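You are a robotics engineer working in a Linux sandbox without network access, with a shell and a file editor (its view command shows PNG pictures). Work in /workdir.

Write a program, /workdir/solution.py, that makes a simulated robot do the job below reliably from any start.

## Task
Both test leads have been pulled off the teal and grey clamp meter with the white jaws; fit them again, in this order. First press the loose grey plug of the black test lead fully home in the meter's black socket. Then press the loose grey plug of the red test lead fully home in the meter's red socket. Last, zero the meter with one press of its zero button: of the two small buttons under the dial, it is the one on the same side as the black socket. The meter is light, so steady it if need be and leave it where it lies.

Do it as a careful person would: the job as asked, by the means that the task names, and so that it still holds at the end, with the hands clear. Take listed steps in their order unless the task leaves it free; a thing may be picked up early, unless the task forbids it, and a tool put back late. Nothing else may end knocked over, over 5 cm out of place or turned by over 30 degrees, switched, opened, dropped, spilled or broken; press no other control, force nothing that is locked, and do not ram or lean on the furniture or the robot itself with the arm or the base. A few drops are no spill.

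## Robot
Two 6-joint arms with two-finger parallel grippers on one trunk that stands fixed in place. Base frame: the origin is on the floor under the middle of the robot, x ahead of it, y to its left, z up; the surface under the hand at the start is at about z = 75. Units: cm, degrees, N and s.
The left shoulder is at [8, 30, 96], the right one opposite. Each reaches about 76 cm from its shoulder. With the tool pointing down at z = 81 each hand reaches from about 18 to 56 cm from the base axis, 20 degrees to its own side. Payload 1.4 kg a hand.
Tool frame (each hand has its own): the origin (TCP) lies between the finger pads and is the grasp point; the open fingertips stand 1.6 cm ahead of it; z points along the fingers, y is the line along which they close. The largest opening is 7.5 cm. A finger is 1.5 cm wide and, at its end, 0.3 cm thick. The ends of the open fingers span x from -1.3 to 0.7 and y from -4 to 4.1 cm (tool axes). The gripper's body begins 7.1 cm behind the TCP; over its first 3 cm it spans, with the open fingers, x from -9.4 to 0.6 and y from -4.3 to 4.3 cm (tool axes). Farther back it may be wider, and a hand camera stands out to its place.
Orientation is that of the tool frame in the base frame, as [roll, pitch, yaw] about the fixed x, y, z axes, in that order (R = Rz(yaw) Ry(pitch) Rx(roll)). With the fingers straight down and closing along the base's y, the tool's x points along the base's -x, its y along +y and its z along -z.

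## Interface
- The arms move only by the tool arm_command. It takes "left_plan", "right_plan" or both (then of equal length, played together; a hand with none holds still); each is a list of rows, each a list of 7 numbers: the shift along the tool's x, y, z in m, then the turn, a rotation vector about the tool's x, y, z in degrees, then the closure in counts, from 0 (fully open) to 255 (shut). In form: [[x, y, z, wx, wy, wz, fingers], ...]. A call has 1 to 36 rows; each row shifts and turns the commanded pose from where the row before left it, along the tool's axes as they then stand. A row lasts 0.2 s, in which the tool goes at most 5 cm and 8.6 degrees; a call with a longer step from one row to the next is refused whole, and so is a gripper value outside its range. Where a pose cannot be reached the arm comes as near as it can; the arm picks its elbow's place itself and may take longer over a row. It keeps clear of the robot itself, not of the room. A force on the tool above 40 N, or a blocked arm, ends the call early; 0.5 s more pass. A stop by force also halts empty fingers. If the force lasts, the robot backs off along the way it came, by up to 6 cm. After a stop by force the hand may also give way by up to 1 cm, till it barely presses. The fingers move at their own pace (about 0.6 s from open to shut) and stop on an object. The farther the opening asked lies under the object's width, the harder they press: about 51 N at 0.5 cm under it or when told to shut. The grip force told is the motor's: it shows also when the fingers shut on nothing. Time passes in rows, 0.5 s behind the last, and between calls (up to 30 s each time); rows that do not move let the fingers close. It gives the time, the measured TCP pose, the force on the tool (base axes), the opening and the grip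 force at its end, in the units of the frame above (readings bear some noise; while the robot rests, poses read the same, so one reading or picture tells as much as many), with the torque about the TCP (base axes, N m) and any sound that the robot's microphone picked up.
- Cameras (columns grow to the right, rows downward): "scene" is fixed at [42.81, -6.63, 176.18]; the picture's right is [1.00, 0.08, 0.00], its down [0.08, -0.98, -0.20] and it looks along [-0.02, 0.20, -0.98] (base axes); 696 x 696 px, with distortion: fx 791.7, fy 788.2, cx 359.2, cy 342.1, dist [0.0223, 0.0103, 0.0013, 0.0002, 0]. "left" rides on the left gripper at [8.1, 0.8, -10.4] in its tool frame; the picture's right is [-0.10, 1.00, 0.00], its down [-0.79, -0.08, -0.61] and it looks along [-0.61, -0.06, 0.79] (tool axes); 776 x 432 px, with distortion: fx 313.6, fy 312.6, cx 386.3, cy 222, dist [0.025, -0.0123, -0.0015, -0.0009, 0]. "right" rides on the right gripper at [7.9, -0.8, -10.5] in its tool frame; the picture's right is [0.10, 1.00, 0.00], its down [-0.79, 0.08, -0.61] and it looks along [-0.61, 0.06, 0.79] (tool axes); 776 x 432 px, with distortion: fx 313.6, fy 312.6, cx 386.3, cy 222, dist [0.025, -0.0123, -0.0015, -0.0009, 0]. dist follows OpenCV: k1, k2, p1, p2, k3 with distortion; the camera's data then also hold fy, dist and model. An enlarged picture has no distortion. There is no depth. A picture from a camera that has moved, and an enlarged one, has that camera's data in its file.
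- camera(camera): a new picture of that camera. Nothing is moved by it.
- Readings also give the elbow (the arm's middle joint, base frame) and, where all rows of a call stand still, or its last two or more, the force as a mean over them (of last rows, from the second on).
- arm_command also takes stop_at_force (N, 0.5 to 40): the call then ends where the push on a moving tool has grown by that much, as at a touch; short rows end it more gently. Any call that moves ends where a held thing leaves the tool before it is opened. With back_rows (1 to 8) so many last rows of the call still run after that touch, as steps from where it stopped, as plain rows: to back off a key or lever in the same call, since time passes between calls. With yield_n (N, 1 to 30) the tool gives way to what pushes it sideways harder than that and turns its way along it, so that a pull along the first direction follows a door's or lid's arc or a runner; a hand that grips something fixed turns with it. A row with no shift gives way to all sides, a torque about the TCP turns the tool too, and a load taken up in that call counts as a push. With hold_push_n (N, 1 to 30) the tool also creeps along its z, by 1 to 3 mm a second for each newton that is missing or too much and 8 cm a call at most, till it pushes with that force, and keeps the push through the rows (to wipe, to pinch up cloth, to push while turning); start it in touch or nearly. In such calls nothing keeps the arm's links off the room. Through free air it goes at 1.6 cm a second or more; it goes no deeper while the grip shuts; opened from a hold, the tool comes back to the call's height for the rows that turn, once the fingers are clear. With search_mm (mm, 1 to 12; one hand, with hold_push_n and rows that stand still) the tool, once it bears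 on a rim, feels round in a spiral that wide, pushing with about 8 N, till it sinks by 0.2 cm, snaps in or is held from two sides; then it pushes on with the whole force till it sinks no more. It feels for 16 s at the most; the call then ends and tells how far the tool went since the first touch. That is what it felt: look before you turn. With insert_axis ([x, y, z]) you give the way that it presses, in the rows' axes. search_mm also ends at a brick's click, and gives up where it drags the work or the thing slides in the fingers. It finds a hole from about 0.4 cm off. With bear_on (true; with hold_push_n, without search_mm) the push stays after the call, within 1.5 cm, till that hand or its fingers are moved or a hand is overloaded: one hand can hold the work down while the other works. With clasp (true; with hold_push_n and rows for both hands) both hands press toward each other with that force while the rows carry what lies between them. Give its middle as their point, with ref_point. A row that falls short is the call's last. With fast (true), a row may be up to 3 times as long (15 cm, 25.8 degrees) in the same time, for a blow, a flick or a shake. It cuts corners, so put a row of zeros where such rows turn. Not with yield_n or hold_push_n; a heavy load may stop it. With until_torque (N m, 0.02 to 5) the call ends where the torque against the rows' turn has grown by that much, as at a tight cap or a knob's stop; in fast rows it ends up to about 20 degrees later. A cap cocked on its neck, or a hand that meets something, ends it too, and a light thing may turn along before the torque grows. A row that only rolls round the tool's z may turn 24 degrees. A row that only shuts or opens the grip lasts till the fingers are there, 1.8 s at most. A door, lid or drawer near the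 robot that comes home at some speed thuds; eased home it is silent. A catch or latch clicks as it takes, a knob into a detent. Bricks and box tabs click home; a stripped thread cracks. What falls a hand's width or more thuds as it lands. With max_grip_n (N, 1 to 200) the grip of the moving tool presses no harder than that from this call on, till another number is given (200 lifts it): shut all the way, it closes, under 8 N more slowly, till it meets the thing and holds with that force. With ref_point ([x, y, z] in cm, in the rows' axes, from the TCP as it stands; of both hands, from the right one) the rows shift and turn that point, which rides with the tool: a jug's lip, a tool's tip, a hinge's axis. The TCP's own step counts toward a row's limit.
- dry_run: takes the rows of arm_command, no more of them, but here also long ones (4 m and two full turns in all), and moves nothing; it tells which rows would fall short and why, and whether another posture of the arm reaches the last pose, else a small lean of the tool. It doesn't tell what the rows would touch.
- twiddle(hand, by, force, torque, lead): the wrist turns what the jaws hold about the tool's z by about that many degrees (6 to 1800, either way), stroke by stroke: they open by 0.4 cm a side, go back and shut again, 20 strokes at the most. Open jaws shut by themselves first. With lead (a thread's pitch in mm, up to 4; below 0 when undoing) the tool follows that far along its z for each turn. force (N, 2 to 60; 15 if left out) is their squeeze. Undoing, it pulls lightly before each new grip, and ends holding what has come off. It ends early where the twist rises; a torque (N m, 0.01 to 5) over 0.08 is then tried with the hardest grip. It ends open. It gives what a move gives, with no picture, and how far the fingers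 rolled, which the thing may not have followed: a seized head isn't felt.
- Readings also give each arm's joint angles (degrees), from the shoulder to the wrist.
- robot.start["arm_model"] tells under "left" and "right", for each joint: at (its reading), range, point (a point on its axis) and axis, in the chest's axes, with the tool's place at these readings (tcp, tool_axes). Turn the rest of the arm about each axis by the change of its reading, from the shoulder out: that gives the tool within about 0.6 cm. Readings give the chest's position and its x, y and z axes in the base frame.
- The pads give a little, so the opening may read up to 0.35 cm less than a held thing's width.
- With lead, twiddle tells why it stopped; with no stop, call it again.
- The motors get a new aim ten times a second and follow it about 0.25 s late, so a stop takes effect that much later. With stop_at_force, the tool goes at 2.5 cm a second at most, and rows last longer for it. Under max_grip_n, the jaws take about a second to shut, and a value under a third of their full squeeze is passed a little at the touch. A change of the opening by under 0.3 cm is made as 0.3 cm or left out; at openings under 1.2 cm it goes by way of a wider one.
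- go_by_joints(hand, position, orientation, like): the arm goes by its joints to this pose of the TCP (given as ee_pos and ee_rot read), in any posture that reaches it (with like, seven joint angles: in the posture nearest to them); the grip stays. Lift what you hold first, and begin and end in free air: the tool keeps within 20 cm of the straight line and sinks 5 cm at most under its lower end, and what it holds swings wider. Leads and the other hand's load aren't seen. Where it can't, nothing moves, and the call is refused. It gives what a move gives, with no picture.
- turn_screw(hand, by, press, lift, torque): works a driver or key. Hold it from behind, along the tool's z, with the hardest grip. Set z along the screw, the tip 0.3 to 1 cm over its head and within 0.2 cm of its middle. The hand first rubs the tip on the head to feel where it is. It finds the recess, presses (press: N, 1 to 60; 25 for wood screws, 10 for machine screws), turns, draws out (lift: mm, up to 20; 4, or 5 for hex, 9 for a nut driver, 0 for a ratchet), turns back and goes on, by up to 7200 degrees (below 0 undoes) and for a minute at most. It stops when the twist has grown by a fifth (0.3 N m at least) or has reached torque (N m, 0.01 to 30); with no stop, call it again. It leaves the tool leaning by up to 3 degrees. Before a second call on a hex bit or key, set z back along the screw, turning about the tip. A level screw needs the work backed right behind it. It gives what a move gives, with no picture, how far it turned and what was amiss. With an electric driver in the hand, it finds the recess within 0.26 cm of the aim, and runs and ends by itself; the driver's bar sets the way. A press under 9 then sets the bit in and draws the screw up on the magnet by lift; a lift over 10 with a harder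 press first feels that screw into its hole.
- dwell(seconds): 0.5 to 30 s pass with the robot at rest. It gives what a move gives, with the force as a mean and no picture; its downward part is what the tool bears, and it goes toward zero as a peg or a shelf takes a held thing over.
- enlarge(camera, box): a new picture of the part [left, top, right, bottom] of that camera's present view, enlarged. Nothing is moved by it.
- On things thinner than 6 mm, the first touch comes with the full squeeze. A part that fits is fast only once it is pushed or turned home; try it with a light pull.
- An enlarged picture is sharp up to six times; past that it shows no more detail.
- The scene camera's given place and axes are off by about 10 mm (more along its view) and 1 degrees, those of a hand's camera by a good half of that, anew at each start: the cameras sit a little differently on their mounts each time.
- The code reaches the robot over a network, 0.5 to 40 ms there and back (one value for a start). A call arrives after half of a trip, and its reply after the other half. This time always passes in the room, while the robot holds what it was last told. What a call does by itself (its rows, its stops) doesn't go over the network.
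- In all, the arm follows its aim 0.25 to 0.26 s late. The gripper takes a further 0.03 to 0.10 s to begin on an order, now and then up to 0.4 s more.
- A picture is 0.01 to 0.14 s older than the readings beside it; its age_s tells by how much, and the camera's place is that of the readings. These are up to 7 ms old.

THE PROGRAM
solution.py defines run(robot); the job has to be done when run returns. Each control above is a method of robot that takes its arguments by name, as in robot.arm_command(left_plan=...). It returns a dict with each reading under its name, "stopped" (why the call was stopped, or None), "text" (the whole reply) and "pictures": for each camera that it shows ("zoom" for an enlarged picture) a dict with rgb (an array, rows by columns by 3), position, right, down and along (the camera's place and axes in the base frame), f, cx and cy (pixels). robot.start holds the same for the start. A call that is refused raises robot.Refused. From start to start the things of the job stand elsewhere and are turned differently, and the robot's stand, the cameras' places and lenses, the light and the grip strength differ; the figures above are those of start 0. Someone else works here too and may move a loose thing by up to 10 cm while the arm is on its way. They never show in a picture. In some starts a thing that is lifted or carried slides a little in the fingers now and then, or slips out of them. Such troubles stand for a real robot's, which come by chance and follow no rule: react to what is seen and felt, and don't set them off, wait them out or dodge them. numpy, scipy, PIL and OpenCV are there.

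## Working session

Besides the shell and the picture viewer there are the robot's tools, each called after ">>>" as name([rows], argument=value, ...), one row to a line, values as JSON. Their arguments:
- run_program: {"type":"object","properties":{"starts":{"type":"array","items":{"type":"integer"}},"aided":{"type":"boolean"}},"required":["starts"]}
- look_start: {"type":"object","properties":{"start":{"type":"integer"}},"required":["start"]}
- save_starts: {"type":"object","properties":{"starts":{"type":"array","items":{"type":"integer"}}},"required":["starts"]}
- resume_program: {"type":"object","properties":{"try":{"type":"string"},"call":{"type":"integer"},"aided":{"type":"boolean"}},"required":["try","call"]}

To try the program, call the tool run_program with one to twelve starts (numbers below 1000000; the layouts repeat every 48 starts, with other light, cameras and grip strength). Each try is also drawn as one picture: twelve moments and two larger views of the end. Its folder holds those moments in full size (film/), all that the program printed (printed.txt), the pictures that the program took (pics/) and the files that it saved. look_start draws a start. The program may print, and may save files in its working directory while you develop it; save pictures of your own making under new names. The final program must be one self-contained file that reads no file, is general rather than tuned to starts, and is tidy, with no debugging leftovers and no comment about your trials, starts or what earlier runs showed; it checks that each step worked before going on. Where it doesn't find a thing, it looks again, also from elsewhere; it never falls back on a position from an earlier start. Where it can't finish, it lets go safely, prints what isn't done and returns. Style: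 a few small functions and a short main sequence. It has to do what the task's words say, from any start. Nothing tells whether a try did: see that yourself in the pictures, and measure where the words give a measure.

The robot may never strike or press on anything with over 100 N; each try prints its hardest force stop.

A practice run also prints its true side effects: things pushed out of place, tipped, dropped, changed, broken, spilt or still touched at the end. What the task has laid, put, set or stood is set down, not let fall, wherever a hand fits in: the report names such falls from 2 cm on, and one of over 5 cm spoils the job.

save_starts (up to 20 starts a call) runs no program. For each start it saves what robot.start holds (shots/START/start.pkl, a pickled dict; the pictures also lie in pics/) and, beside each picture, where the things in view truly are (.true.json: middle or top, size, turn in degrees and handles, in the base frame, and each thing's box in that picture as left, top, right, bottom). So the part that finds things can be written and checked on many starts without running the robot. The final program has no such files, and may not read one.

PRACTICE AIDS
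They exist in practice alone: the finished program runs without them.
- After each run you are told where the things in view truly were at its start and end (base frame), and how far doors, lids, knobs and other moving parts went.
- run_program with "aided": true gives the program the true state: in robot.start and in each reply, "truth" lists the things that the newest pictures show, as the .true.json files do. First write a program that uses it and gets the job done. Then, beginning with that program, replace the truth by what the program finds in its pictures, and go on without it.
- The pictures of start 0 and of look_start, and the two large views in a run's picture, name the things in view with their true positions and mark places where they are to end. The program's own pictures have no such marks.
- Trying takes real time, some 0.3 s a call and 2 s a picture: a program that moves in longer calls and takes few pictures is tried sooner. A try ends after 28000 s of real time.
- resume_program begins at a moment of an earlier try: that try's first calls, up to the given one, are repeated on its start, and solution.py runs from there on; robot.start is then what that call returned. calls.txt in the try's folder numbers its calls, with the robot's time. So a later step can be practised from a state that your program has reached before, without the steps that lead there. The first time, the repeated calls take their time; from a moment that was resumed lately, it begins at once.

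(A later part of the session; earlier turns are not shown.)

```bash
cd /workdir; cat dev/p6_job.py
```

```text
# ---------------------------------------------------------------- looking and reaching

class Bench:
    """The cameras, the arms, and what is known, has been done, is being tried, and has failed;
    `meter` is the meter's pose for the scene camera, `meters` that for each arm, and `home` where it has to stay."""

    def __init__(self, robot):
        self.link = Link(robot)
        self.scene, self.arms = Camera(self.link, "scene"), {side: Arm(self.link, side) for side in SHOULDER}
        self.meter = self.home = self.spots = self.plug = self.lead = self.hindrance = self.detour = None
        self.meters, self.seated, self.zeroed, self.hauls, self.trying, self.failed = {}, {}, False, 0, {}, []

    def failures(self, what):
        return sum(name == what for name, _ in self.failed)

    def doubt(self, what, poses):
        """A cost on poses like those that have failed."""
        return sum(8 * ramp(degrees_between(poses, T), 45, 0) for name, T in self.failed if name == what)

    def seated_parts(self):
        return [apply(seat, part) for colour, seat in self.seated.items() for part in PLUGS[colour].values()]

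    def solids(self, meter):
        return meter_solids(meter) + [solid for colour, seat in self.seated.items() for solid in plug_solids(colour, meter @ seat)]

    def set_drift(self, arm, drift):
        """Most of a drift along the bench is the scene camera's error, so it also holds for an arm that has seen nothing yet."""
        arm.drift, other = np.clip(drift, -4, 4), self.arms[OTHER[arm.side]]
        self.meters[arm.side] = frame(self.meter[:3, 3] + arm.drift, arm.lean @ self.meter[:3, :3])
        if arm.drift[:2].any() and not other.drift.any():
            self.set_drift(other, arm.drift * [0.9, 0.7, 0])

    def sight_meter(self, arm):
        """Find the meter with the camera of a hand that hovers over it."""
        target = Target(arm, THE_METER, self.meters[arm.side], self.seated_parts())
        self.set_drift(arm, (target.pose - self.meter)[:3, 3])
        self.meters[arm.side], arm.lean = target.pose, turn(np.degrees(np.cross(self.meter[:3, 2], target.pose[:3, 2])))
        return target

    def park(self, arm):
        """Take an arm out of the way, by a detour if it would sweep the other one."""
        rest, other = tool((25, 45 * arm.outward, 94), 35 * arm.outward, 15), self.arms[OTHER[arm.side]]

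        def cost(via):
            path = np.vstack([route(arm.side, arm.aim, via), route(arm.side, via, rest)])
            gaps = apart(limb(arm.side, path, arm.gap), limb(other.side, other.pose, other.gap))
            return np.maximum(3.5 - gaps, 0).sum() + (0.2 * norm(via - arm.aim) + shortfall(leeway(arm.side, via), 5)) * (norm(via - arm.aim) > 0)

        for goal in min(shifted(arm.aim, block((0, -5), np.array([0, 10, 20]) * arm.outward, (0, 8, 16))), key=cost), rest:
            if norm((arm.aim - goal)[:3, 3]) > 3:
                arm.travel(goal)

    def use(self, side):
        self.park(self.arms[OTHER[side]])
        return self.arms[side]

    def rehearse(self, *moves):
        """Whether the robot can take its arms, one after the other, along these paths."""
        paths = {side: [arm.aim] for side, arm in self.arms.items()}
        for arm, path in moves:
            paths[arm.side] += list(path[np.linspace(0, len(path) - 1, min(len(path), 11)).astype(int)])
            paths[OTHER[arm.side]] += paths[OTHER[arm.side]][-1:] * min(len(path), 11)
        left, right = (arm.plan(paths[side][1:]) for side, arm in self.arms.items())
        return "short by" not in self.link.call("dry_run", **left, **right)["text"]

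    def on_ray(self, pose, height):
        """The scene camera tells distances poorly, so a pose is moved along its ray to a known height."""
        eye = self.scene.told[:3, 3]
        return frame(eye + (pose[:3, 3] - eye) * (height - eye[2]) / (pose[2, 3] - eye[2]), pose[:3, :3])

    def find(self, thing, covers=()):
        """Search with the scene camera, then with the camera of each hand."""
        pose = self.scene.hunt(thing, (31, 55), (-24, 0, 24), 12, covers)
        if pose is not None and thing is THE_METER:
            return self.on_ray(pose, thing.height)
        if pose is not None:
            on_meter = clearance(balls(self.on_ray(pose, TABLE + 1.5)[None, :3, 3]), meter_solids(self.meter)[:1]) < -0.3
            raised = underside(thing.name, pose) - TABLE - 3.1 * on_meter
            return pose if raised > 4 else self.on_ray(pose, pose[2, 3] - raised)
        for arm in self.arms.values():
            if pose is None:
                arm.travel(tool((30, 24 * arm.outward, 98), -45 * arm.outward, 5))
                pose = arm.hunt(thing, (24, 40, 56), np.array([-8, 8, 24]) * arm.outward, 8, covers)
                self.park(arm)
        return need(pose, f"the {thing.name} {'' if thing is THE_METER else 'plug '}is not to be seen")

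    def survey(self):
        """With the hands clear, find the meter and see which plugs sit in it."""
        for arm in self.arms.values():
            if not arm.calibrated:
                arm.calibrate()
            self.park(arm)
        meter = None if self.meter is None else self.scene.recognise(THE_METER, self.meter, 4.5)
        self.meter = self.find(THE_METER) if meter is None else self.on_ray(meter, THE_METER.height)
        for arm in self.arms.values():
            self.set_drift(arm, arm.drift)
        if "pop" in self.link.sounds and self.seated:
            for colour in [colour for colour in self.seated if not self.shows_seated(colour)] or list(self.seated)[-1:]:
                del self.seated[colour]
        self.link.sounds = ""

    def note_home(self):
        """Where the meter lies just before anything is touched is where it has to stay."""
        if self.home is None:
            meter = self.scene.recognise(THE_METER, self.meter, 11)
            self.home = self.meter if meter is None else self.on_ray(meter, THE_METER.height)

    def strayed(self):
        meter, home = self.meter, self.meter if self.home is None else self.home
        return meter is not None and bool(norm(apply(meter - home, 9.8 * X)[:2]) > 3.7 or degrees_between(level(meter), level(home)) > 22)

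    def shows_seated(self, colour):
        seat = self.meter @ self.seated[colour]
        plug = self.scene.follow(THE_PLUG[colour], seat)
        return plug is not None and norm((self.on_ray(plug, seat[2, 3]) - seat)[:3, 3]) < 0.5

    def find_plug(self, colour):
        self.plug = plug = self.find(THE_PLUG[colour], [apply(self.meter, part) for part in (JAWS, *self.seated_parts())])
        self.spots = bare_spots(self.scene.look(block((22, 62), (-32, 32), (TABLE,)), 0))
        self.lead = read_lead(self.scene.look(plug[None, :3, 3], 24), colour, plug, self.meter)
        self.look_ahead(colour)
        return plug, self.lead

    def look_ahead(self, colour):
        self.hindrance = hindrance(self, colour, self.lead)
        self.detour = detour_cost(self, colour, self.lead)


def check_hold(arm):
    """Make sure that the plug is still in the fingers, and see whether it has shifted there since it was taken."""
    need(arm.gap > 0.25, "the plug has left the fingers")
    model, guess, taken = plug_model(arm.colour, shaded=True), arm.pose @ arm.held, arm.pose @ arm.taken
    view = arm.look(apply(guess, THE_PLUG[arm.colour].corners), 1.0)
    pose, share, count = best_fit(view, model, [guess], REACHES[2:], slack=(0.08, 0.05, 0.08, 0.6, 0.8, 2), prior=taken)
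    for least, slip, swing in (0.7, 0.4, 0), (0.5, 0.8, 18):
        if share < least or norm((pose - taken)[:3, 3]) > 0.25 and not swing:
            starts = [*pose @ frame(slip * np.array([X, -X, Z, -Z])), *pose @ frame(R=turn(np.unique(swing * np.array([Y, -Y, Z, -Z]), axis=0)))]
            other = best_fit(view, model, starts, REACHES[1:], slack=(slip, 0.1, slip, 2, 4 + swing / 3, 5 + swing / 3), prior=taken)
            if other[1] > 0.6 and other[1] * other[2] > 1.15 * share * count:
                pose, share, count = other
                need(share > 0.8 or norm((pose - guess)[:3, 3]) < 1.3, "the plug has turned in the fingers")
                arm.taken = inv(arm.pose) @ pose
    need(share > 0.2, "the plug has turned in the fingers")
    if share > 0.5:
        arm.held = inv(arm.pose) @ pose


class Target:
    """A thing that one hand's camera keeps in sight; riders are parts that go with it and hide some of it."""

    def __init__(self, arm, thing, guess, riders=(), turns=()):
        self.arm, self.thing, self.pose, self.riders, self.keeps_twist = arm, thing, guess, riders, False
        pose = arm.recognise(thing, guess, 6, self.load(), riders, turns)
        if pose is None and thing is THE_METER:
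            arm.travel(hover(arm.side, hover(arm.side, arm.aim, 3), 3))
            pose = arm.hunt(thing, guess[0, 3] + np.array([-6, 6]), guess[1, 3] + np.array([-6, 6]), 6, self.load(), riders)
        if pose is None:
            arm.drift = arm.drift / 2
        self.update(pose)

    def load(self):
        return [apply(self.arm.pose @ self.arm.held, part) for part in PLUGS[self.arm.colour].values()] if self.arm.colour else []

    def update(self, pose):
        need(pose, f"the {'meter' if self.thing is THE_METER else 'plug'} is not where it was")
        self.pose = pose @ frame(R=spin(self.keeps_twist * bearing(pose[:3, :3].T @ self.pose[:3, 0]), Z))

    def follow(self):
        if self.arm.colour:
            check_hold(self.arm)
        self.update(self.arm.follow(self.thing, self.pose, self.load(), self.riders))


def close_in(target, place, way, stages):
    """Bring the tool along way toward place(), both in the target's frame, correcting by sight at each stage's distance to its tolerance;
    gives the spot that the fingertips are then to go to."""
    arm, lag = target.arm, None
    for distance, tolerance in stages:
        for attempt in range(10):
            goal, direction = target.pose @ frame(-distance * way) @ place(), target.pose[:3, :3] @ way
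            miss = apply(goal, TIP) - apply(arm.pose, TIP)
            ahead, aside, askew = miss @ direction, norm(np.cross(miss, direction)), degrees_between(goal, arm.pose)
            need(askew < 40, "the target has turned")
            need(leeway(arm.side, goal) > -4, "the target is out of reach")
            if lag is None or ahead + distance < 0.75 * stages[-1][0] - 0.2 or aside > 0.6 or askew > 4 + attempt / 2:
                arm.settle(shifted(goal, min(distance - 1.8, 0) * direction), direction)
                lag = (arm.aim - arm.pose)[:3, 3] @ direction
            elif ahead > 0.4 or aside > tolerance * (1 + attempt / 8):
                arm.nudge(miss - min(ahead, 0) * direction)
                need((arm.aim - arm.pose)[:3, 3] @ direction < lag + 1.8, "something is in the hand's way")
            else:
                break
            target.follow()
        else:
            raise Trouble("the hand does not come to its place")
    return apply(goal, TIP) + distance * direction


# ---------------------------------------------------------------- the steps of the job

def reach_for(bench, colour, plug, lead):
    """Bring a hand over the plug, choosing the grasp anew from what its camera shows."""
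    sides = [choose_puller(bench, colour, plug, lead)] if lacking(colour, lead) > 0 else list(SHOULDER)
    plugs, targets, arm = {side: shifted(plug, bench.arms[side].drift) for side in sides}, {}, None

    def effort(grasp):
        return grasp.cost + (degrees_between(plugs[grasp.side] @ grasp.tool, arm.pose) / 50 if arm is bench.arms[grasp.side] else 4)

    for _ in range(5):
        grasp = need(min(grasps(bench, colour, plugs, lead), key=effort, default=None), "no hand can take the plug")
        side, bench.trying = grasp.side, {colour + grasp.side: grasp.tool}
        if arm is bench.arms[side] and degrees_between(plugs[side] @ grasp.tool, arm.pose) < 25:
            return targets[side], grasp
        arm = bench.use(side)
        arm.opening = grasp.opening
        arm.travel(hover(side, plugs[side] @ grasp.tool))
        targets[side] = Target(arm, THE_PLUG[colour], plugs[side], turns=RESTING)
        seen = targets[side].pose
        if abs(seen[2, 3] - plug[2, 3]) > 2.5:
            plug = bench.on_ray(plug, seen[2, 3] - arm.drift[2])
        bench.set_drift(arm, (seen - plug)[:3, 3])
        bench.look_ahead(colour)
        plugs = {name: targets[name].pose if name in targets else frame(plug[:3, 3] + bench.arms[name].drift, seen[:3, :3]) for name in sides}
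    raise Trouble("the plug looks different from every side")


def take(target, grasp):
    """Close in on a plug and shut the fingers on it."""
    arm, by_barrel = target.arm, grasp.sequel == "seat"
    arm.opening, target.keeps_twist = grasp.opening, by_barrel
    arm.advance(close_in(target, lambda: grasp.tool, grasp.way, [(2.3, 0.15)]), 0 if by_barrel else 0.2)
    planned = inv(grasp.shut)
    seen = planned @ grasp.tool @ inv(arm.pose) @ target.pose
    arm.grip(0)
    for _ in range(2):
        if by_barrel and arm.gap > 1.08:
            arm.grip(arm.gap + 0.5)
            arm.grip(0)
    need(0.8 < arm.gap <= 1.08 if by_barrel else 0.3 < arm.gap < 1.6, "the fingers did not shut on the plug alone")
    pitch = spin(turn_of(seen[:3, :3] @ planned[:3, :3].T)[1], Y)
    arm.held = arm.taken = frame(planned[:3, 3] + (seen - planned)[:3, 3] * [1, 0, 1], pitch @ planned[:3, :3])
    arm.colour = target.thing.name


def hold_meter(bench, arm, hold):
    arm.opening, bench.trying["hold"] = 7.5, hold
    arm.travel(hover(arm.side, bench.meters[arm.side] @ hold, HOVER + 1))
    arm.advance(close_in(bench.sight_meter(arm), lambda: hold, -Z, [(3.2, 0.25)]), 0)
    arm.grip(0)
    need(arm.gap > 3, "the fingers did not shut on the meter")


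def put_back(bench):
    """Slide the meter back if the stiff leads have dragged it off."""
    bench.hauls += 1
    arm = bench.use(min(SHOULDER, key=lambda side: choose_haul(bench, side)[0]))
    cost, hold, goal = choose_haul(bench, arm.side)
    need(cost < HOPELESS, "no hand can take hold of the meter")
    hold_meter(bench, arm, hold)
    arm.play(steps(arm.aim, shifted(goal, arm.drift) @ inv(shifted(level(bench.meter), arm.drift)) @ arm.aim, 0.7, 2.5))
    arm.release()


def draw_lead(bench, arm, plug, lead):
    """Draw more of a pinned lead out from under the meter, while the other hand steadies the meter."""
    helper, drift = bench.arms[OTHER[arm.side]], (arm.aim @ arm.held - plug)[:3, 3]
    helper.opening = 7.5

    def clear(hold, wait, shift):
        wait, hold = shifted(wait, drift), bench.meter @ hold
        hold = shifted(hold, 2 * unit((wait - hold)[:3, 3]))
        return bench.rehearse((arm, wait[None]), (helper, route(helper.side, helper.aim, shifted(hold, HOVER * Z))),
                              (helper, hold[None]), (arm, between(wait, shift @ wait, np.linspace(0, 1, 5))))

    cost, hold, wait, shift = choose_pull(bench, arm.side, arm.colour, arm.held, plug, lead, clear)
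    need(cost < HOPELESS, "the other hand has no room to steady the meter")
    arm.play(steps(arm.aim, shifted(wait, drift), 1.0, 4))
    hold_meter(bench, helper, hold)
    arm.slide(shift[:3, 3], 0.7)
    arm.slide(-2 * unit(shift[:3, 3]))
    bench.lead = lead._replace(free=lead.free + lacking(arm.colour, lead))
    helper.release()
    bench.park(helper)


def hand_over(bench, giver, lead, straight):
    """Hold the plug up by its tail, and take it by its barrel with the other hand; gives that hand and its heading for a straight lead."""
    taker = bench.arms[OTHER[giver.side]]
    taker.opening = 2.2

    def clear(plug, grasp):
        way_in = route(taker.side, taker.aim, plug @ frame(8 * Z) @ grasp)
        return apart(limb(taker.side, way_in, 2.2), limb(giver.side, plug @ inv(giver.held), 0.7)).min() > 4 and bench.rehearse(
            (giver, route(giver.side, giver.aim, plug @ inv(giver.held))), (taker, way_in), (taker, plug @ frame(np.outer((4, 0, -1), Z)) @ grasp))

    cost, plug, grasp = choose_meeting(bench, giver.side, giver.colour, giver.held, lead, straight, clear)
    need(cost < HOPELESS, "the hands cannot meet")
    bench.trying["meeting"] = plug
    giver.travel(plug @ inv(giver.held), 3.0)
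    check_hold(giver)
    plug = giver.pose @ giver.held
    taker.travel(plug @ frame(8 * Z) @ grasp, 2.5)
    target = Target(taker, THE_PLUG[giver.colour], plug, [apply(inv(giver.held), part) for part in finger_parts(giver.gap).values()])
    bench.set_drift(taker, giver.drift + (target.pose - plug)[:3, 3])
    take(target, Grasp(0, taker.side, 2.2, grasp, grasp, -Z, "seat"))
    giver.way, taker.way, straight = giver.pose[:3, 2], None, turned_with(straight, giver.pose, plug, grasp)
    giver.release()
    bench.park(giver)
    return taker, straight


def carry(bench, arm, lead, straight):
    """Bring the held plug over its socket, choosing its turn anew from what the camera shows, and a slight slant if that helps
    the arm to reach; gives the meter in sight and the seat."""
    meter, slants = None, np.array([0, -4, 4])
    for _ in range(5):
        check_hold(arm)
        costs = seat_costs(bench, arm.side, arm.colour, arm.held @ frame(R=spin(slants, Y)), lead, np.array([straight]))
        seats = SEATS[arm.colour] @ frame(R=spin(-slants, Y))[:, None]
        turning = degrees_between(meter.pose @ seats, arm.pose @ arm.held) if meter else 0
        cost, seat = cheapest(costs + 0.9 * abs(slants)[:, None] + np.minimum(turning / 8, 12), seats)
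        need(cost < min(HOPELESS, bench.detour + 30), "the socket is out of reach with this grasp")
        over = hover(arm.side, bench.meters[arm.side] @ seat @ inv(arm.held), 4.5)
        if meter and degrees_between(over, arm.pose) < 25 and norm((over - arm.pose)[:3, 3]) < 5.5:
            return meter, seat
        arm.travel(over, 3.0)
        meter = bench.sight_meter(arm)
        bench.look_ahead(arm.colour)
    raise Trouble("the meter does not stay in its place")


def push_in(meter, seat):
    """Line the plug up with its socket and push, a few times over. The camera tells poorly how near the plug is,
    so it is pushed if it shows in line with the socket; one that misses comes to rest on the face, which tells the camera's error."""
    arm, error = meter.arm, 0.09
    sight = unit((seat @ inv(arm.held) @ arm.mount @ arm.lens - seat)[:3, 3])

    def place():
        pose = shifted(seat, error * sight) @ inv(arm.held)
        need(clearance(hand(pose, 1), meter_solids(np.eye(4))) > -0.3, "the plug has turned so that the hand would touch the meter")
        return pose

    for _ in range(3):
        arm.advance(close_in(meter, place, -Z, [(1.8, 0.4), (0.65, 0.12)]), 0.5)
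        for force, tolerance in (17, 0.27), (22, 0.16), (26, 0.16):
            meter.follow()
            base = (inv(meter.pose) @ arm.pose @ arm.held)[:3, 3]
            if norm(np.cross(base - seat[:3, 3] - 0.12 * Z, sight)) > tolerance:
                break
            arm.press(arm.held[:3, 3], force)
        error = np.clip(base[2] / sight[2], -0.5, 0.5) if base[2] < 0.2 else 0.1 - error
        arm.slide(2 * Z, 0.5)


def insert(bench, meter, seat):
    """True once the held plug has snapped home."""
    arm = meter.arm
    try:
        need(arm.until("snap", lambda: push_in(meter, seat)), "it does not snap home")
    except Trouble as trouble:
        print(f"Lifting the plug again: {trouble}.")
        bench.failed.append((arm.colour + " seat", seat))
        arm.rise(HOVER * Z)
        return False
    bench.seated[arm.colour] = level(seat)
    arm.release()
    return True


def fit_plug(bench, colour):
    plug, lead = bench.find_plug(colour)
    target, grasp = reach_for(bench, colour, plug, lead)
    bench.note_home()
    take(target, grasp)
    arm, lift = target.arm, first_lift(target.pose, lead)
    straight = heading_of(arm.pose) + lead.ease
    arm.rise(lift)
    check_hold(arm)
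    if lacking(colour, lead) > 0:
        draw_lead(bench, arm, frame(plug[:3, 3] + lift, (arm.pose @ arm.held)[:3, :3]), lead)
    else:
        arm.rise(1.4 * lift + inland(bench, plug[:3, 3] + 2.4 * lift) * X)
    need(grasp.sequel != "lay down", "the plug has to be put down and taken anew")
    if grasp.sequel == "hand over":
        arm, straight = hand_over(bench, arm, lead, straight)
    start = arm.aim
    need(any(insert(bench, *carry(bench, arm, lead, straight)) for _ in range(2)), "the plug is not in yet")
    arm.withdraw(start)


def zero_meter(bench):
    arm, meter = bench.use(min(SHOULDER, key=lambda side: choose_press(bench, side)[0])), None
    arm.opening = 0
    for _ in range(3):
        cost, press = choose_press(bench, arm.side)
        need(cost < HOPELESS, "the zero button is out of reach")
        bench.trying["press"] = press
        if meter is None or degrees_between(meter.pose @ press, arm.pose) > 20:
            arm.travel(hover(arm.side, bench.meters[arm.side] @ press))
            meter = bench.sight_meter(arm)
    bench.zeroed = arm.until("click", lambda: arm.tap(close_in(meter, lambda: press, -Z, [(3.5, 0.5), (1.0, 0.2)])))
    arm.flinch()
    need(bench.zeroed, "the zero button does not click")


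def lay_down(bench, arm):
    """Stand the held plug on the bench, lowering it until it is borne."""
    rest, height = choose_rest(bench, arm), min(7, bench.lead.free / 3)
    bench.failed.append((arm.colour + " rest", rest))
    arm.rise(max(0.5, rest[2, 3] + height - arm.pose[2, 3]) * Z)
    arm.travel(shifted(rest, height * Z), 3.0)
    arm.settle(rest, -Z)
    for _ in range(8):
        height = arm.pose[2, 3]
        arm.nudge(-0.6 * Z)
        if height - arm.pose[2, 3] < 0.25:
            return


def let_go(bench):
    """Leave both hands empty and clear of the work."""
    for arm in sorted(bench.arms.values(), key=lambda arm: arm.colour is not None):
        for step in (lambda: arm.colour and arm.gap > 0.25 and lay_down(bench, arm), arm.release, lambda: arm.opening < 7.5 and arm.grip(7.5), lambda: bench.park(arm)):
            for _ in range(3):
                try:
                    step()
                    break
                except Trouble as trouble:
                    print(f"While letting go, {trouble}.")


def still_to_do(bench):
    """What is left to do, in order: each step's name and its function."""
    steps_left = [("slide the meter back", put_back)] * bench.strayed()
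    steps_left += [(f"fit the {colour} plug", partial(fit_plug, colour=colour)) for colour in PLUGS if colour not in bench.seated]
    return steps_left + [("zero the meter", zero_meter)] * (not bench.zeroed)


def run(robot):
    bench = Bench(robot)
    for _ in range(18):
        try:
            bench.survey()
            todo = [step for _, step in still_to_do(bench) if step is not put_back or bench.hauls < 5]
            if not todo:
                break
            todo[0](bench)
        except Trouble as trouble:
            print(f"Starting this step again: {trouble}.")
            bench.failed += bench.trying.items()
        bench.trying = {}
        let_go(bench)
    if still_to_do(bench):
        print("Not done: " + ", ".join(name for name, _ in still_to_do(bench)) + ".")
```

```bash
cd /workdir; cat dev/p5_plan.py
```

```text
# ---------------------------------------------------------------- room for the hands

HOPELESS = 100.0


def bench_top(height=TABLE):
    return [(np.eye(4), (-100, -200, 0), (200, 200, height), 0)]


def inland(bench, places):
    """How far ahead places have to be shifted to lie well behind the bench's front edge."""
    front = (bench.spots[:, 0] + 0.3 * abs(bench.spots[:, 1] - places[..., None, 1])).min(-1)
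    return np.clip(front + 4 - places[..., 0], 0, 8)


def meter_solids(meter):
    """The case, the jaws, the trigger and the dial."""
    return [(meter, (-1.8, -2.5, -2.6), (13.8, 2.5, -0.5), 0.5), (meter, (14, -1.9, -1.8), (21.4, 1.9, -1.3), 0.5),
            (meter, (8.5, 0, -3), (15, 5, -0.5), 0), (meter, (5, -1.5, 0), (8, 1.5, 0.6), 0)]


def plug_solids(colour, plug, seated=True):
    """The barrel and the tail; the room under the tail of a seated plug cannot be reached from above."""
    height, tail_height, _, length = PLUG_SIZES[colour]
    return [(plug, (0, 0, 0.3), (0, 0, height - 0.4), 0.55), (plug, (0, 0, 0 if seated else tail_height), (length + 2, 0, tail_height), 0.45)]


def underside(colour, plug):
    return apply(plug, PLUGS[colour]["barrel"])[..., 2].min(-1)


def fingers(T, gap):
    """Points on the fingers of a tool at T, as balls."""
    ends = [np.linspace(part[:4], part[4:], 5).reshape(-1, 2, 2, 3) for part in finger_parts(gap).values()]
    return balls(apply(T, np.vstack([np.linspace(end[:, 0], end[:, 1], 6).reshape(-1, 3) for end in ends])))


def hand(T, gap):
    """Balls that fill the rest of the hand: the fingers' carriages, the body, the motor and the camera."""
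    parts = np.vstack([grid((-3.4, -0.8), (-gap / 2 - 0.8, gap / 2 + 0.8), (-4.8,), (1.5,)).T, grid((-7.2, -4.4, -1.6), (-2.3, 2.3), (-9.3,), (2.8,)).T,
                       [(-4.4, 0, -13.5, 4), (3.5, 0, -12, 1.5), (8.4, 0, -11.2, 2.2)]])
    return balls(apply(T, parts[:, :3]), parts[:, 3])


def limb(side, T, gap):
    """Balls that fill the hand and the arm."""
    elbow, bend, wrist = np.moveaxis(skeleton(side, joints_of(side, T)), -2, 0)
    middles = np.stack([wrist, *np.linspace(bend, elbow, 5), *np.linspace(elbow, SHOULDER[side], 4)[1:3]], -2)
    return np.concatenate([hand(T, gap), balls(middles, (6, 6, 4.5, 4.5, 5.5, 6.5, 6, 5))], -2)


def shortfall(have, want):
    """A cost that grows from 0, at what is wanted, to hopeless where nothing is left."""
    return HOPELESS * (have <= 0) + 10 * ramp(have, want, 0) ** 2


def awkwardness(side, poses, gap, solids, room):
    """How near tool poses, and the way down to them, bring the arm to its limits and the hand to solids."""
    cost = shortfall(np.minimum(leeway(side, poses), leeway(side, shifted(poses, HOVER * Z)) + 3), 14)
    ok = cost < HOPELESS
    if ok.any():
        cost[ok] += shortfall(clearance(fingers(poses[ok], gap), solids), room) + shortfall(clearance(hand(poses[ok], gap), solids), 1.2)
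    return cost


def discomfort(poses):
    """A hand that leans far sees the bench poorly."""
    return ((np.degrees(np.arcsin(np.clip(-poses[..., 2, 0], -1, 1))) - 12) / 18) ** 2


def cheapest(costs, *stacks):
    best = np.unravel_index(costs.argmin(), costs.shape)
    return costs[best], *(np.broadcast_to(stack, (*costs.shape, 4, 4))[best] for stack in stacks)


def first_clear(costs, rooms, clear, *stacks):
    """The cheapest choice for two arms that passes the test; those like one that fails, or with no more room, cost more."""
    costs = costs + np.zeros_like(rooms)
    for _ in range(30):
        cost, *choice = cheapest(costs, *stacks)
        if cost >= HOPELESS or clear is None or clear(*choice):
            return cost, *choice
        failed = costs.argmin()
        costs += 3 * (rooms < rooms.flat[failed] + 0.7) + 3 * (norm((stacks[-1] - choice[-1])[..., :3, 3], axis=-1) < 0.01)
    return HOPELESS, *choice


# ---------------------------------------------------------------- leads

class Lead(NamedTuple):
    """In the meter's frame: where a lead stays put and where it heads for, its length up to there if pinned, the turn that straightens it,
    and whether the other lead lies across it near its plug."""
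    anchor: np.ndarray
    course: np.ndarray
    free: float
    ease: float
    crossed: bool


def read_lead(view, colour, plug, meter):
    """A lead counts as pinned if it heads into the meter or goes out of sight at its edge, and does not show on its face."""
    points, shows = trace_lead(view, colour, plug)
    near = np.vstack([apply(plug, (0.7, 0, PLUG_SIZES[colour][1])), points[:9]])
    crossed = (colours(view.sample(view.project(np.linspace(near[:-1], near[1:], 24))))[RIVAL[colour]] > 0.6).any()
    points, plug = apply(inv(meter), points) * [1, 1, 0] - 1.55 * Z, inv(meter) @ plug
    onward = points + (points - points[np.maximum(np.arange(len(points)) - 3, 0)])
    gaps, gaps_onward = (clearance(balls(course[:, None]), meter_solids(np.eye(4))) for course in (points, onward))
    lengths, first = LEAD_STEP * np.arange(len(points)), np.append(gaps[:-1] < 0.5, True).argmax()
    spare, there = lengths - norm(points - SOCKETS[colour], axis=1), slice(first, first + 10)
    lost = gaps_onward[first] < -0.6 or ((shows < 0.25) & (gaps < 0.3))[there].any() or gaps[-1] < 1.3 and first + 4 > len(points)
    pinned = lost and ((shows > 0.5) & (gaps < -0.9))[there].sum() < 4 and spare[first] < 22
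    last = first if pinned else np.append(spare[:-1] > 12, True).argmax()
    chords = np.unwrap([bearing(plug[:3, 0]), *bearing(points[:last + 1] - plug[:3, 3]), bearing(points[last] - SOCKETS[colour])], period=360)
    course = points[last] + 8 * pinned * unit(plug[:3, 3] - points[last]) * [1, 1, 0]
    return Lead(points[last], course, lengths[last] if pinned else np.inf, chords[-1] - chords[0], crossed and not pinned)


def first_lift(plug, lead):
    """Up, no farther than a short, pinned lead allows; toward the lead, or away from it to get out from under the other one."""
    return min(3.2, 0.5 + 0.3 * lead.free) * Z + (-3.2 if lead.crossed else 1.2) * plug[:3, 0] * [1, 1, 0]


def lacking(colour, lead):
    """By how much a pinned lead is too short for its plug to be brought to the socket."""
    return norm((lead.anchor - SOCKETS[colour])[:2]) + 12 - lead.free


def lead_costs(colour, lead, seats):
    """For plugs seated in these ways, how near tail and lead will pass to what has to stay clear."""
    _, tail_height, _, length = PLUG_SIZES[colour]
    tails, share = apply(seats, block(np.linspace(1, length, 5), (0,), (tail_height,))), np.linspace(0, 1, 30)[:, None]
    ends = tails[:, -1:]
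    curves = (1 - share) ** 2 * ends + 2 * share * (1 - share) * (ends + 8 * seats[:, None, :3, 0]) + share ** 2 * lead.course
    trails = np.concatenate([tails, curves], 1)
    keep_clear = [(curves, SOCKETS[colour]), (trails, ZERO)] + [(trails, SOCKETS["red"])] * (colour == "black")
    return 10 * ramp(seats[:, 0, 0], 0.1, 0.9) + sum(1.5 * shortfall(norm((points - place)[..., :2], axis=-1).min(1) + 0.1, 3.2) for points, place in keep_clear)


# ---------------------------------------------------------------- choosing grasps

class Grasp(NamedTuple):
    """The tool's pose in the plug's frame as the fingers begin to shut and once they have, and what follows on the grasp."""
    cost: float
    side: str
    opening: float
    tool: np.ndarray
    shut: np.ndarray
    way: np.ndarray
    sequel: str


SEATS = {colour: frame(place + SEATED * Z, spin(np.arange(0, 360, 6), Z)) for colour, place in SOCKETS.items()}


def barrel_grasps(colour):
    """The tool in the plug's frame, with its pads on both sides of the barrel."""
    flip, tilt = grid((0, 180), range(0, 46, 5))
    poses, lowest = tool((0, 0, 0), flip, tilt), {"black": 0.9, "red": 0.38}[colour] + 0.44 * np.sin(np.radians(tilt))
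    return shifted(poses, lowest[:, None] * Z - apply(poses, (0.25, 0, 1.45)))


def rod_grasps(plug, rod):
    """The tool in the plug's frame, from about above, with its pads on both sides of a round part that lies along the rod's x,
    and how far the fingertips reach past that part's middle."""
    up = (plug @ rod)[2, :3]
    roll, flip, tilt, depth = grid(range(-30, 31, 10), (0, 180), range(-10, 41, 10), (0.25, 0.6))
    poses = tool((0, 0, 0), flip, tilt)
    poses = shifted(poses, (0.4 * abs(np.sin(np.radians(tilt))) - depth)[:, None] * Z - apply(poses, np.outer(0.2 + 0.1 * np.sign(tilt), X)[:, None] + 1.45 * Z)[:, 0])
    return rod @ frame(R=spin(roll - np.degrees(np.arctan2(up[1], up[2])), X)) @ poses, depth


def seat_reach(bench, side, poses):
    meter = bench.meters[side]
    cost = awkwardness(side, meter @ poses, 1.7, bench_top(meter[2, 3] - 3.1) + meter_solids(meter), 0.3)
    return cost + 15 * ramp(leeway(side, meter @ poses), 12, 0) ** 2 + 2 * discomfort(meter @ poses)


def blindness(colour, helds):
    """The hand's camera sees little past a tail that points at it, least past a low one."""
    return 36 / PLUG_SIZES[colour][1] * ramp(-helds[:, 2, :1], 0.5, 0.707) ** 2


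def crowding(colour, poses, seats, others):
    """How near the fingers at these poses, and the tails of plugs in these seats, come to other solids."""
    tails, room = balls(apply(seats, np.outer(range(1, 7), X) + PLUG_SIZES[colour][1] * Z), 0.5), clearance(fingers(poses, 1.4), others)
    return 1.5 * shortfall(room - 0.15, 0.85) + 30 * ramp(room, 0.5, 0.15) ** 2 + shortfall(clearance(tails, others), 1)


def press_costs(bench, side):
    """The costs and the tool poses, in the meter's frame, of pressing the zero button on a bare meter; best is upright and along its long side."""
    meter, aside = bench.meters[side], (0, 0.45, -0.3)[bench.failures("press") % 3]
    heading, tilt, roll = grid(range(0, 360, 12), range(10, 61, 7), (-24, -12, 0, 12, 24))
    presses = tool(ZERO + aside * Y, heading, tilt, roll) @ frame(-TIP)
    costs = awkwardness(side, meter @ presses, 0, bench_top(meter[2, 3] - 3.1) + meter_solids(meter)[1:], 1.3)
    return costs + (tilt / 16) ** 2 + (roll / 12) ** 2 + 1.5 * presses[:, 1, 1] ** 2, presses


def jostle(presses, colour, seat):
    """How near a hand that presses the button comes to a seated plug."""
    solids = plug_solids(colour, seat)
    return shortfall(clearance(fingers(presses, 0), solids), 1.3) + shortfall(clearance(hand(presses, 0), solids), 1.2)


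def hindrance(bench, colour, lead):
    """For each way to turn a plug in its socket, how much harder that makes what is left to do."""
    costs, presses = map(np.concatenate, zip(*(press_costs(bench, side) for side in SHOULDER)))
    best = np.argsort(costs)[:300]
    costs, presses = costs[best] + sum(jostle(presses[best], *seated) for seated in bench.seated.items()), presses[best]
    total = np.array([(costs + jostle(presses, colour, seat)).min().clip(0, 40) for seat in SEATS[colour]])
    if colour == "black":
        seats, by_flip = SEATS["red"], []
        for tools in np.split(barrel_grasps("red"), 2):
            poses = seats @ tools[:-1, None]
            costs = np.min([seat_reach(bench, side, poses) for side in SHOULDER], 0) + lead_costs("red", lead, seats) + blindness("red", inv(tools[:-1]))
            best = np.unravel_index(np.argsort(costs, None)[:200], costs.shape)
            costs = costs[best].clip(max=60) + np.array([crowding("red", poses[best], seats[best[1]], plug_solids("black", black)) for black in SEATS["black"]])
            by_flip.append(np.sort(costs)[:, :6].clip(max=90).mean(1))
        total += np.clip(by_flip, 0, 30).mean(0) + np.maximum(np.min(by_flip, 0) - 15, 0)
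    return total - total.min()


def bend_costs(bench, colour, lead, helds, straight=None):
    """How far the lead has to bend for each way to turn a plug over its socket; the hand's heading for a straight lead tells which way round."""
    seats = SEATS[colour]
    bend = (bearing(lead.course - SOCKETS[colour]) - bearing(seats[:, :3, 0]) + 180) % 360 - 180
    if straight is not None:
        bend = bend + 360 * np.round((straight[:, None] - heading_of(bench.meter @ seats @ inv(helds)[:, None]) - bend) / 360)
    return np.minimum(5 * (bend / 150) ** 2, 18)


def seat_costs(bench, side, colour, helds, lead, straight=None):
    """The costs of all ways to turn plugs held like this over their socket."""
    seats = SEATS[colour]
    poses = seats @ inv(helds)[:, None]
    cost = seat_reach(bench, side, poses) + lead_costs(colour, lead, seats) + bench.doubt(colour + " seat", seats)
    for other, seat in bench.seated.items():
        cost += crowding(colour, poses, seats, plug_solids(other, seat))
    return cost + blindness(colour, helds) + bend_costs(bench, colour, lead, helds, straight) + bench.hindrance


def detour_cost(bench, colour, lead):
    """The cost of laying a plug down to seat it from the best of all grasps; it grows each time that this has not been enough."""
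    best = min(seat_costs(bench, side, colour, inv(barrel_grasps(colour)), lead).min() for side in SHOULDER)
    return min(best + 38 + 10 * bench.failures(colour + " rest"), 85)


def turned_with(straight, giver, plug, take):
    """The heading at which the hand that takes over a plug would have a straight lead, from that for the hand that gives it."""
    return straight + heading_of(level(plug) @ take) - heading_of(giver)


def choose_meeting(bench, giver, colour, held, lead, straight, clear=None):
    """Where to hold up a plug by its tail for the other hand: the cost, the plug's pose, and that hand's grasp."""
    taker, takes, holder = OTHER[giver], barrel_grasps(colour), inv(held)
    sights = balls(np.linspace(apply(takes, LENS) + 2.3 * Z, Z, 30, axis=1))
    take_costs = (shortfall(apart(hand(takes, 2.2), hand(holder, 0.7)), 1.5)
                  + 5 * ramp(apart(sights, np.vstack([fingers(holder, 0.7), hand(holder, 0.7)])), 1.0, 0.2)
                  + shortfall(np.minimum(*(apart(fingers(takes, gap), fingers(holder, 1.2)) for gap in (1, 2.2))) - 0.35, 0.8))
    later = take_costs[:, None] + seat_costs(bench, taker, colour, inv(takes), lead)
    x, y, yaw, roll, pitch = grid((30, 37), (-12, 0, 12), range(0, 360, 15), range(-75, 76, 15), (-30, -15, 0, 15))
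    plugs = frame(np.column_stack([x, y, np.full_like(x, TABLE + 14)]), spin(yaw, Z) @ spin(pitch, Y) @ spin(roll, X))
    span = apply(bench.meter, lead.anchor) - plugs[:, :3, 3]
    base = shortfall(leeway(giver, plugs @ holder), 25) + norm(span, axis=1) / 12 + (angle(span, plugs[:, :3, 0]) / 120) ** 2
    base += inland(bench, plugs[:, :3, 3]) / 4 + bench.doubt("meeting", plugs)
    options = []
    for k in np.argsort(later.min(1))[:6]:
        bends = partial(bend_costs, bench, colour, lead, inv(takes[k, None]))
        cost = base + (later[k] + bends(turned_with(straight, plugs @ holder, plugs, takes[k])) - bends()).min(1)
        cost += sum(shortfall(leeway(taker, plugs @ frame(height * Z) @ takes[k]), 25) for height in (0, 8)) / 2
        best = np.argsort(cost)[:150]
        limbs = limb(giver, plugs[best] @ holder, 0.7), limb(taker, plugs[best] @ takes[k], 2.2)
        ways_in = limb(taker, shifted(plugs[best] @ frame(8 * Z) @ takes[k], (5 * np.sign(SHOULDER[taker][1]) * Y + Z) * np.arange(3)[:, None, None]), 2.2)
        room = np.min([apart(limbs[0][:, -8:], limbs[1]), apart(limbs[0], limbs[1][:, -8:]), apart(limbs[0], ways_in).min(0) - 3], 0)
        cost = cost[best] + shortfall(room, 7) + sum(shortfall(clearance(part, bench_top()) - 3, 5) for part in limbs)
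        options.append((cost, room, plugs[best], takes[k, None]))
    costs, rooms, plugs, takes = map(np.array, zip(*options))
    return first_clear(costs, rooms, clear, plugs, takes)


def direct_grasps(bench, side, colour, plug, lead, solids):
    """Grasps by the barrel, from which the plug can be seated; the closing pads may set a leaning plug straighter."""
    shuts, pivot = barrel_grasps(colour), 0.4 * PLUG_SIZES[colour][0] * Z
    later = seat_costs(bench, side, colour, inv(shuts), lead, heading_of(plug @ shuts) + lead.ease).min(1)
    for roll in (0, 10, 20, 28):
        righting, opening = frame(pivot, spin(-np.sign(plug[2, 1]) * roll, X)) @ frame(-pivot), 2.6 + roll / 40
        poses = plug @ righting @ shuts
        costs = awkwardness(side, poses, opening, solids + bench_top(underside(colour, plug)), 0.35) + discomfort(poses) / 2 + roll / 4
        for cost, after, shut in zip(costs, later, shuts):
            yield Grasp(cost + min(after, bench.detour), side, opening, righting @ shut, shut, -righting[:3, 2], "seat" if after < bench.detour else "lay down")


def indirect_grasps(bench, side, colour, plug, lead, solids):
    """Grasps by the tail, for handing the plug over, and across the barrel, for laying it down elsewhere."""
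    (height, tail_height, neck, _), detour = PLUG_SIZES[colour], bench.detour + 5
    for rod, opening in (frame((neck + 0.9, 0, tail_height)), 1.9), (frame(0.5 * height * Z, spin(-90, Y)), 2.4):
        tools, depths = rod_grasps(plug, rod)
        costs = awkwardness(side, plug @ tools, opening, solids + bench_top(underside(colour, plug) - 0.2), 0.4) + discomfort(plug @ tools) / 2
        costs += shortfall(clearance(fingers(tools, opening), plug_solids(colour, np.eye(4), seated=False)), 0.35) + 5 * (depths < 0.5)
        for k in np.argsort(costs)[:8]:
            straight = heading_of(plug @ tools[k]) + lead.ease
            after = 12 + choose_meeting(bench, side, colour, inv(tools[k]), lead, straight)[0] if rod[0, 3] and costs[k] < HOPELESS else np.inf
            way = inv(plug)[:3, :3] @ (tools[k][:3, 1] @ plug[2, :3] * (plug @ tools[k])[:3, 1] - Z)
            yield Grasp(costs[k] + min(after, detour), side, opening, tools[k], tools[k], unit(way), "hand over" if after < detour else "lay down")


def grasps(bench, colour, plugs, lead):
    """The ways to take a plug, best first; plugs tells where it lies for each arm that may take it."""
    found = []
    for kind in (direct_grasps, indirect_grasps):
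        if all(grasp.cost > 18 for grasp in found):
            found += [grasp._replace(cost=grasp.cost + bench.doubt(colour + side, grasp.tool)) for side, plug in plugs.items()
                      for grasp in kind(bench, side, colour, plug, lead, bench.solids(bench.meters[side])) if grasp.cost < HOPELESS]
    return sorted(found, key=lambda grasp: grasp.cost)


def hold_costs(bench, side, near):
    """The costs and the poses, in the meter's frame, of grips across the meter's case or its jaws, best near this place along it."""
    x, flip, tilt = grid((0, 2, 4, 6, 16.8), (0, 180), range(0, 41, 8))
    holds = tool(np.column_stack([x, 0 * x, -1.9 - 0.3 * (x > 15)]), flip, tilt) @ frame(0.4 * X - TIP)
    cost = awkwardness(side, bench.meter @ holds, 7.5, bench_top() + bench.solids(bench.meter), 0.6)
    return cost + abs(x - near) / 3 + discomfort(bench.meter @ holds) + bench.doubt("hold", holds), holds


def choose_pull(bench, side, colour, held, plug, lead, clear=None):
    """For drawing a pinned lead out: the other hand's grip on the meter, this hand's pose meanwhile, and its shift."""
    end, anchor = apply(plug, PLUGS[colour]["lead"][:32].mean(0)), apply(bench.meter, lead.anchor)
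    heading, tilt, roll = grid(heading_of(plug @ inv(held)) + np.arange(-60, 61, 20), range(0, 46, 15), range(-45, 46, 15))
    waits = tool((0, 0, 0), heading, tilt, roll)
    waits = shifted(waits, end - apply(waits @ held @ inv(plug), end))
    wait_costs = awkwardness(side, waits, 1, bench_top() + bench.solids(bench.meter), 1.5) + degrees_between(waits, plug @ inv(held)) / 30
    wait_costs += shortfall(underside(colour, waits @ held) - TABLE + 0.5, 1.5)
    veer, rise = grid(range(-75, 76, 25), (20, 35, 55))
    shifts = anchor + spin(bearing(end - anchor) + veer, Z) @ spin(rise, -Y) @ X * (lead.free + lacking(colour, lead) + 5) - end
    ends = shifted(waits[:, None], shifts)
    pull_costs = wait_costs[:, None] + shortfall(leeway(side, ends), 14) + abs(veer) / 25 + rise / 20 + shortfall(30 - abs(ends[..., 1, 3]), 8)
    costs, holds = hold_costs(bench, OTHER[side], lead.anchor[0])
    best, limbs = np.argsort(costs)[:20], (limb(side, waits[:, None], 1), limb(side, ends, 1))
    helpers = limb(OTHER[side], shifted(bench.meter @ holds[best, None], np.outer((0, HOVER), Z)), 7.5)
    rooms = np.array([np.minimum(apart(limbs[0], np.vstack(helper)), apart(limbs[1], helper[0])) for helper in helpers])
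    return first_clear(costs[best, None, None] + pull_costs + shortfall(rooms + 2, 9), rooms, clear, holds[best, None, None], waits[:, None], frame(shifts))


def choose_puller(bench, colour, plug, lead):
    """The side that should take a plug with a pinned lead, so that the other can steady the meter."""
    def cost(side):
        ways = grasps(bench, colour, {side: shifted(plug, bench.arms[side].drift)}, lead)
        return ways[0].cost + choose_pull(bench, side, colour, inv(ways[0].shut), shifted(plug, first_lift(plug, lead)), lead)[0] if ways else np.inf
    return min(SHOULDER, key=cost)


def choose_haul(bench, side):
    """The cost, the grip on the meter and the meter's new pose, for sliding it all or most of the way back to where it lay."""
    (costs, holds), shares = hold_costs(bench, side, 6), np.array([1, 0.8, 0.5])
    goals = between(level(bench.meter), level(bench.home), shares)[:, None]
    return cheapest(costs + shortfall(leeway(side, shifted(goals @ holds, bench.arms[side].drift)), 14) + 40 * (1 - shares[:, None]), holds, goals)


def choose_rest(bench, arm):
    """The tool's pose for standing its plug on a bare spot, as upright as it can, and handy for a new grasp.
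    Once let go, the plug keeps about a third of its turn, and its tail trails after a shift to the side."""
    here, plug, lead, takes = arm.pose @ arm.held, level(bench.plug), bench.lead, barrel_grasps(arm.colour)
    spots, turns = np.repeat(bench.spots, 7, 0), np.tile(np.arange(-90, 91, 30), len(bench.spots))
    kept = 0.3 * (bearing((inv(plug) @ here)[:3, 0]) + turns) - np.clip(2.2 * apply(inv(plug), spots)[:, 1], -50, 50)
    retakes = frame(spots, spin(kept, Z) @ plug[:3, :3])[:, None] @ takes
    later = np.min([np.maximum(20 - leeway(side, shifted(retakes, other.drift)), 0) + seat_costs(bench, side, arm.colour, inv(takes), lead).min(1)
                    for side, other in bench.arms.items()], (0, 2))
    taut = np.maximum(norm(spots - apply(bench.meter, lead.anchor), axis=1) - lead.free - 2, 0)
    spot_costs = (later + inland(bench, spots)) / 2 + norm(spots - plug[:3, 3], axis=1) / 3 + 5 * taut
    spot_costs += shortfall(leeway(arm.side, frame(spots + arm.drift, spin(turns, Z) @ arm.pose[:3, :3])) + 20, 20) / 5
    best, (tilt, roll) = np.argsort(spot_costs)[:250], grid(range(-15, 46, 10), range(-45, 46, 15))
    poses = tool(spots[best, None] + arm.drift, heading_of(arm.pose) + turns[best, None], tilt, roll)
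    lowest = np.minimum(apply(poses @ arm.held, THE_PLUG[arm.colour].corners)[..., 2].min(-1), apply(poses, TIP)[..., 2] - 0.5)
    poses = shifted(poses, (TABLE + 1.5 - lowest)[..., None] * Z)
    plugs = poses @ arm.held
    cost = (spot_costs[best, None] + angle(plugs[..., :3, 2], Z) / 6 + degrees_between(plugs, here) / 40 + bench.doubt(arm.colour + " rest", poses)).ravel()
    poses = poses.reshape(-1, 4, 4)
    best = np.argsort(cost + shortfall(leeway(arm.side, poses), 14))[:400]
    return cheapest(cost[best] + awkwardness(arm.side, poses[best], 2, bench_top() + bench.solids(bench.meters[arm.side]), 1.5), poses[best])[1]


def choose_press(bench, side):
    """Cost and tool pose, in the meter's frame, of the best way to put the shut fingertips on the zero button."""
    costs, presses = press_costs(bench, side)
    for colour, seat in bench.seated.items():
        costs = costs + jostle(presses, colour, seat)
    return cheapest(costs + bench.doubt("press", presses), presses)
```

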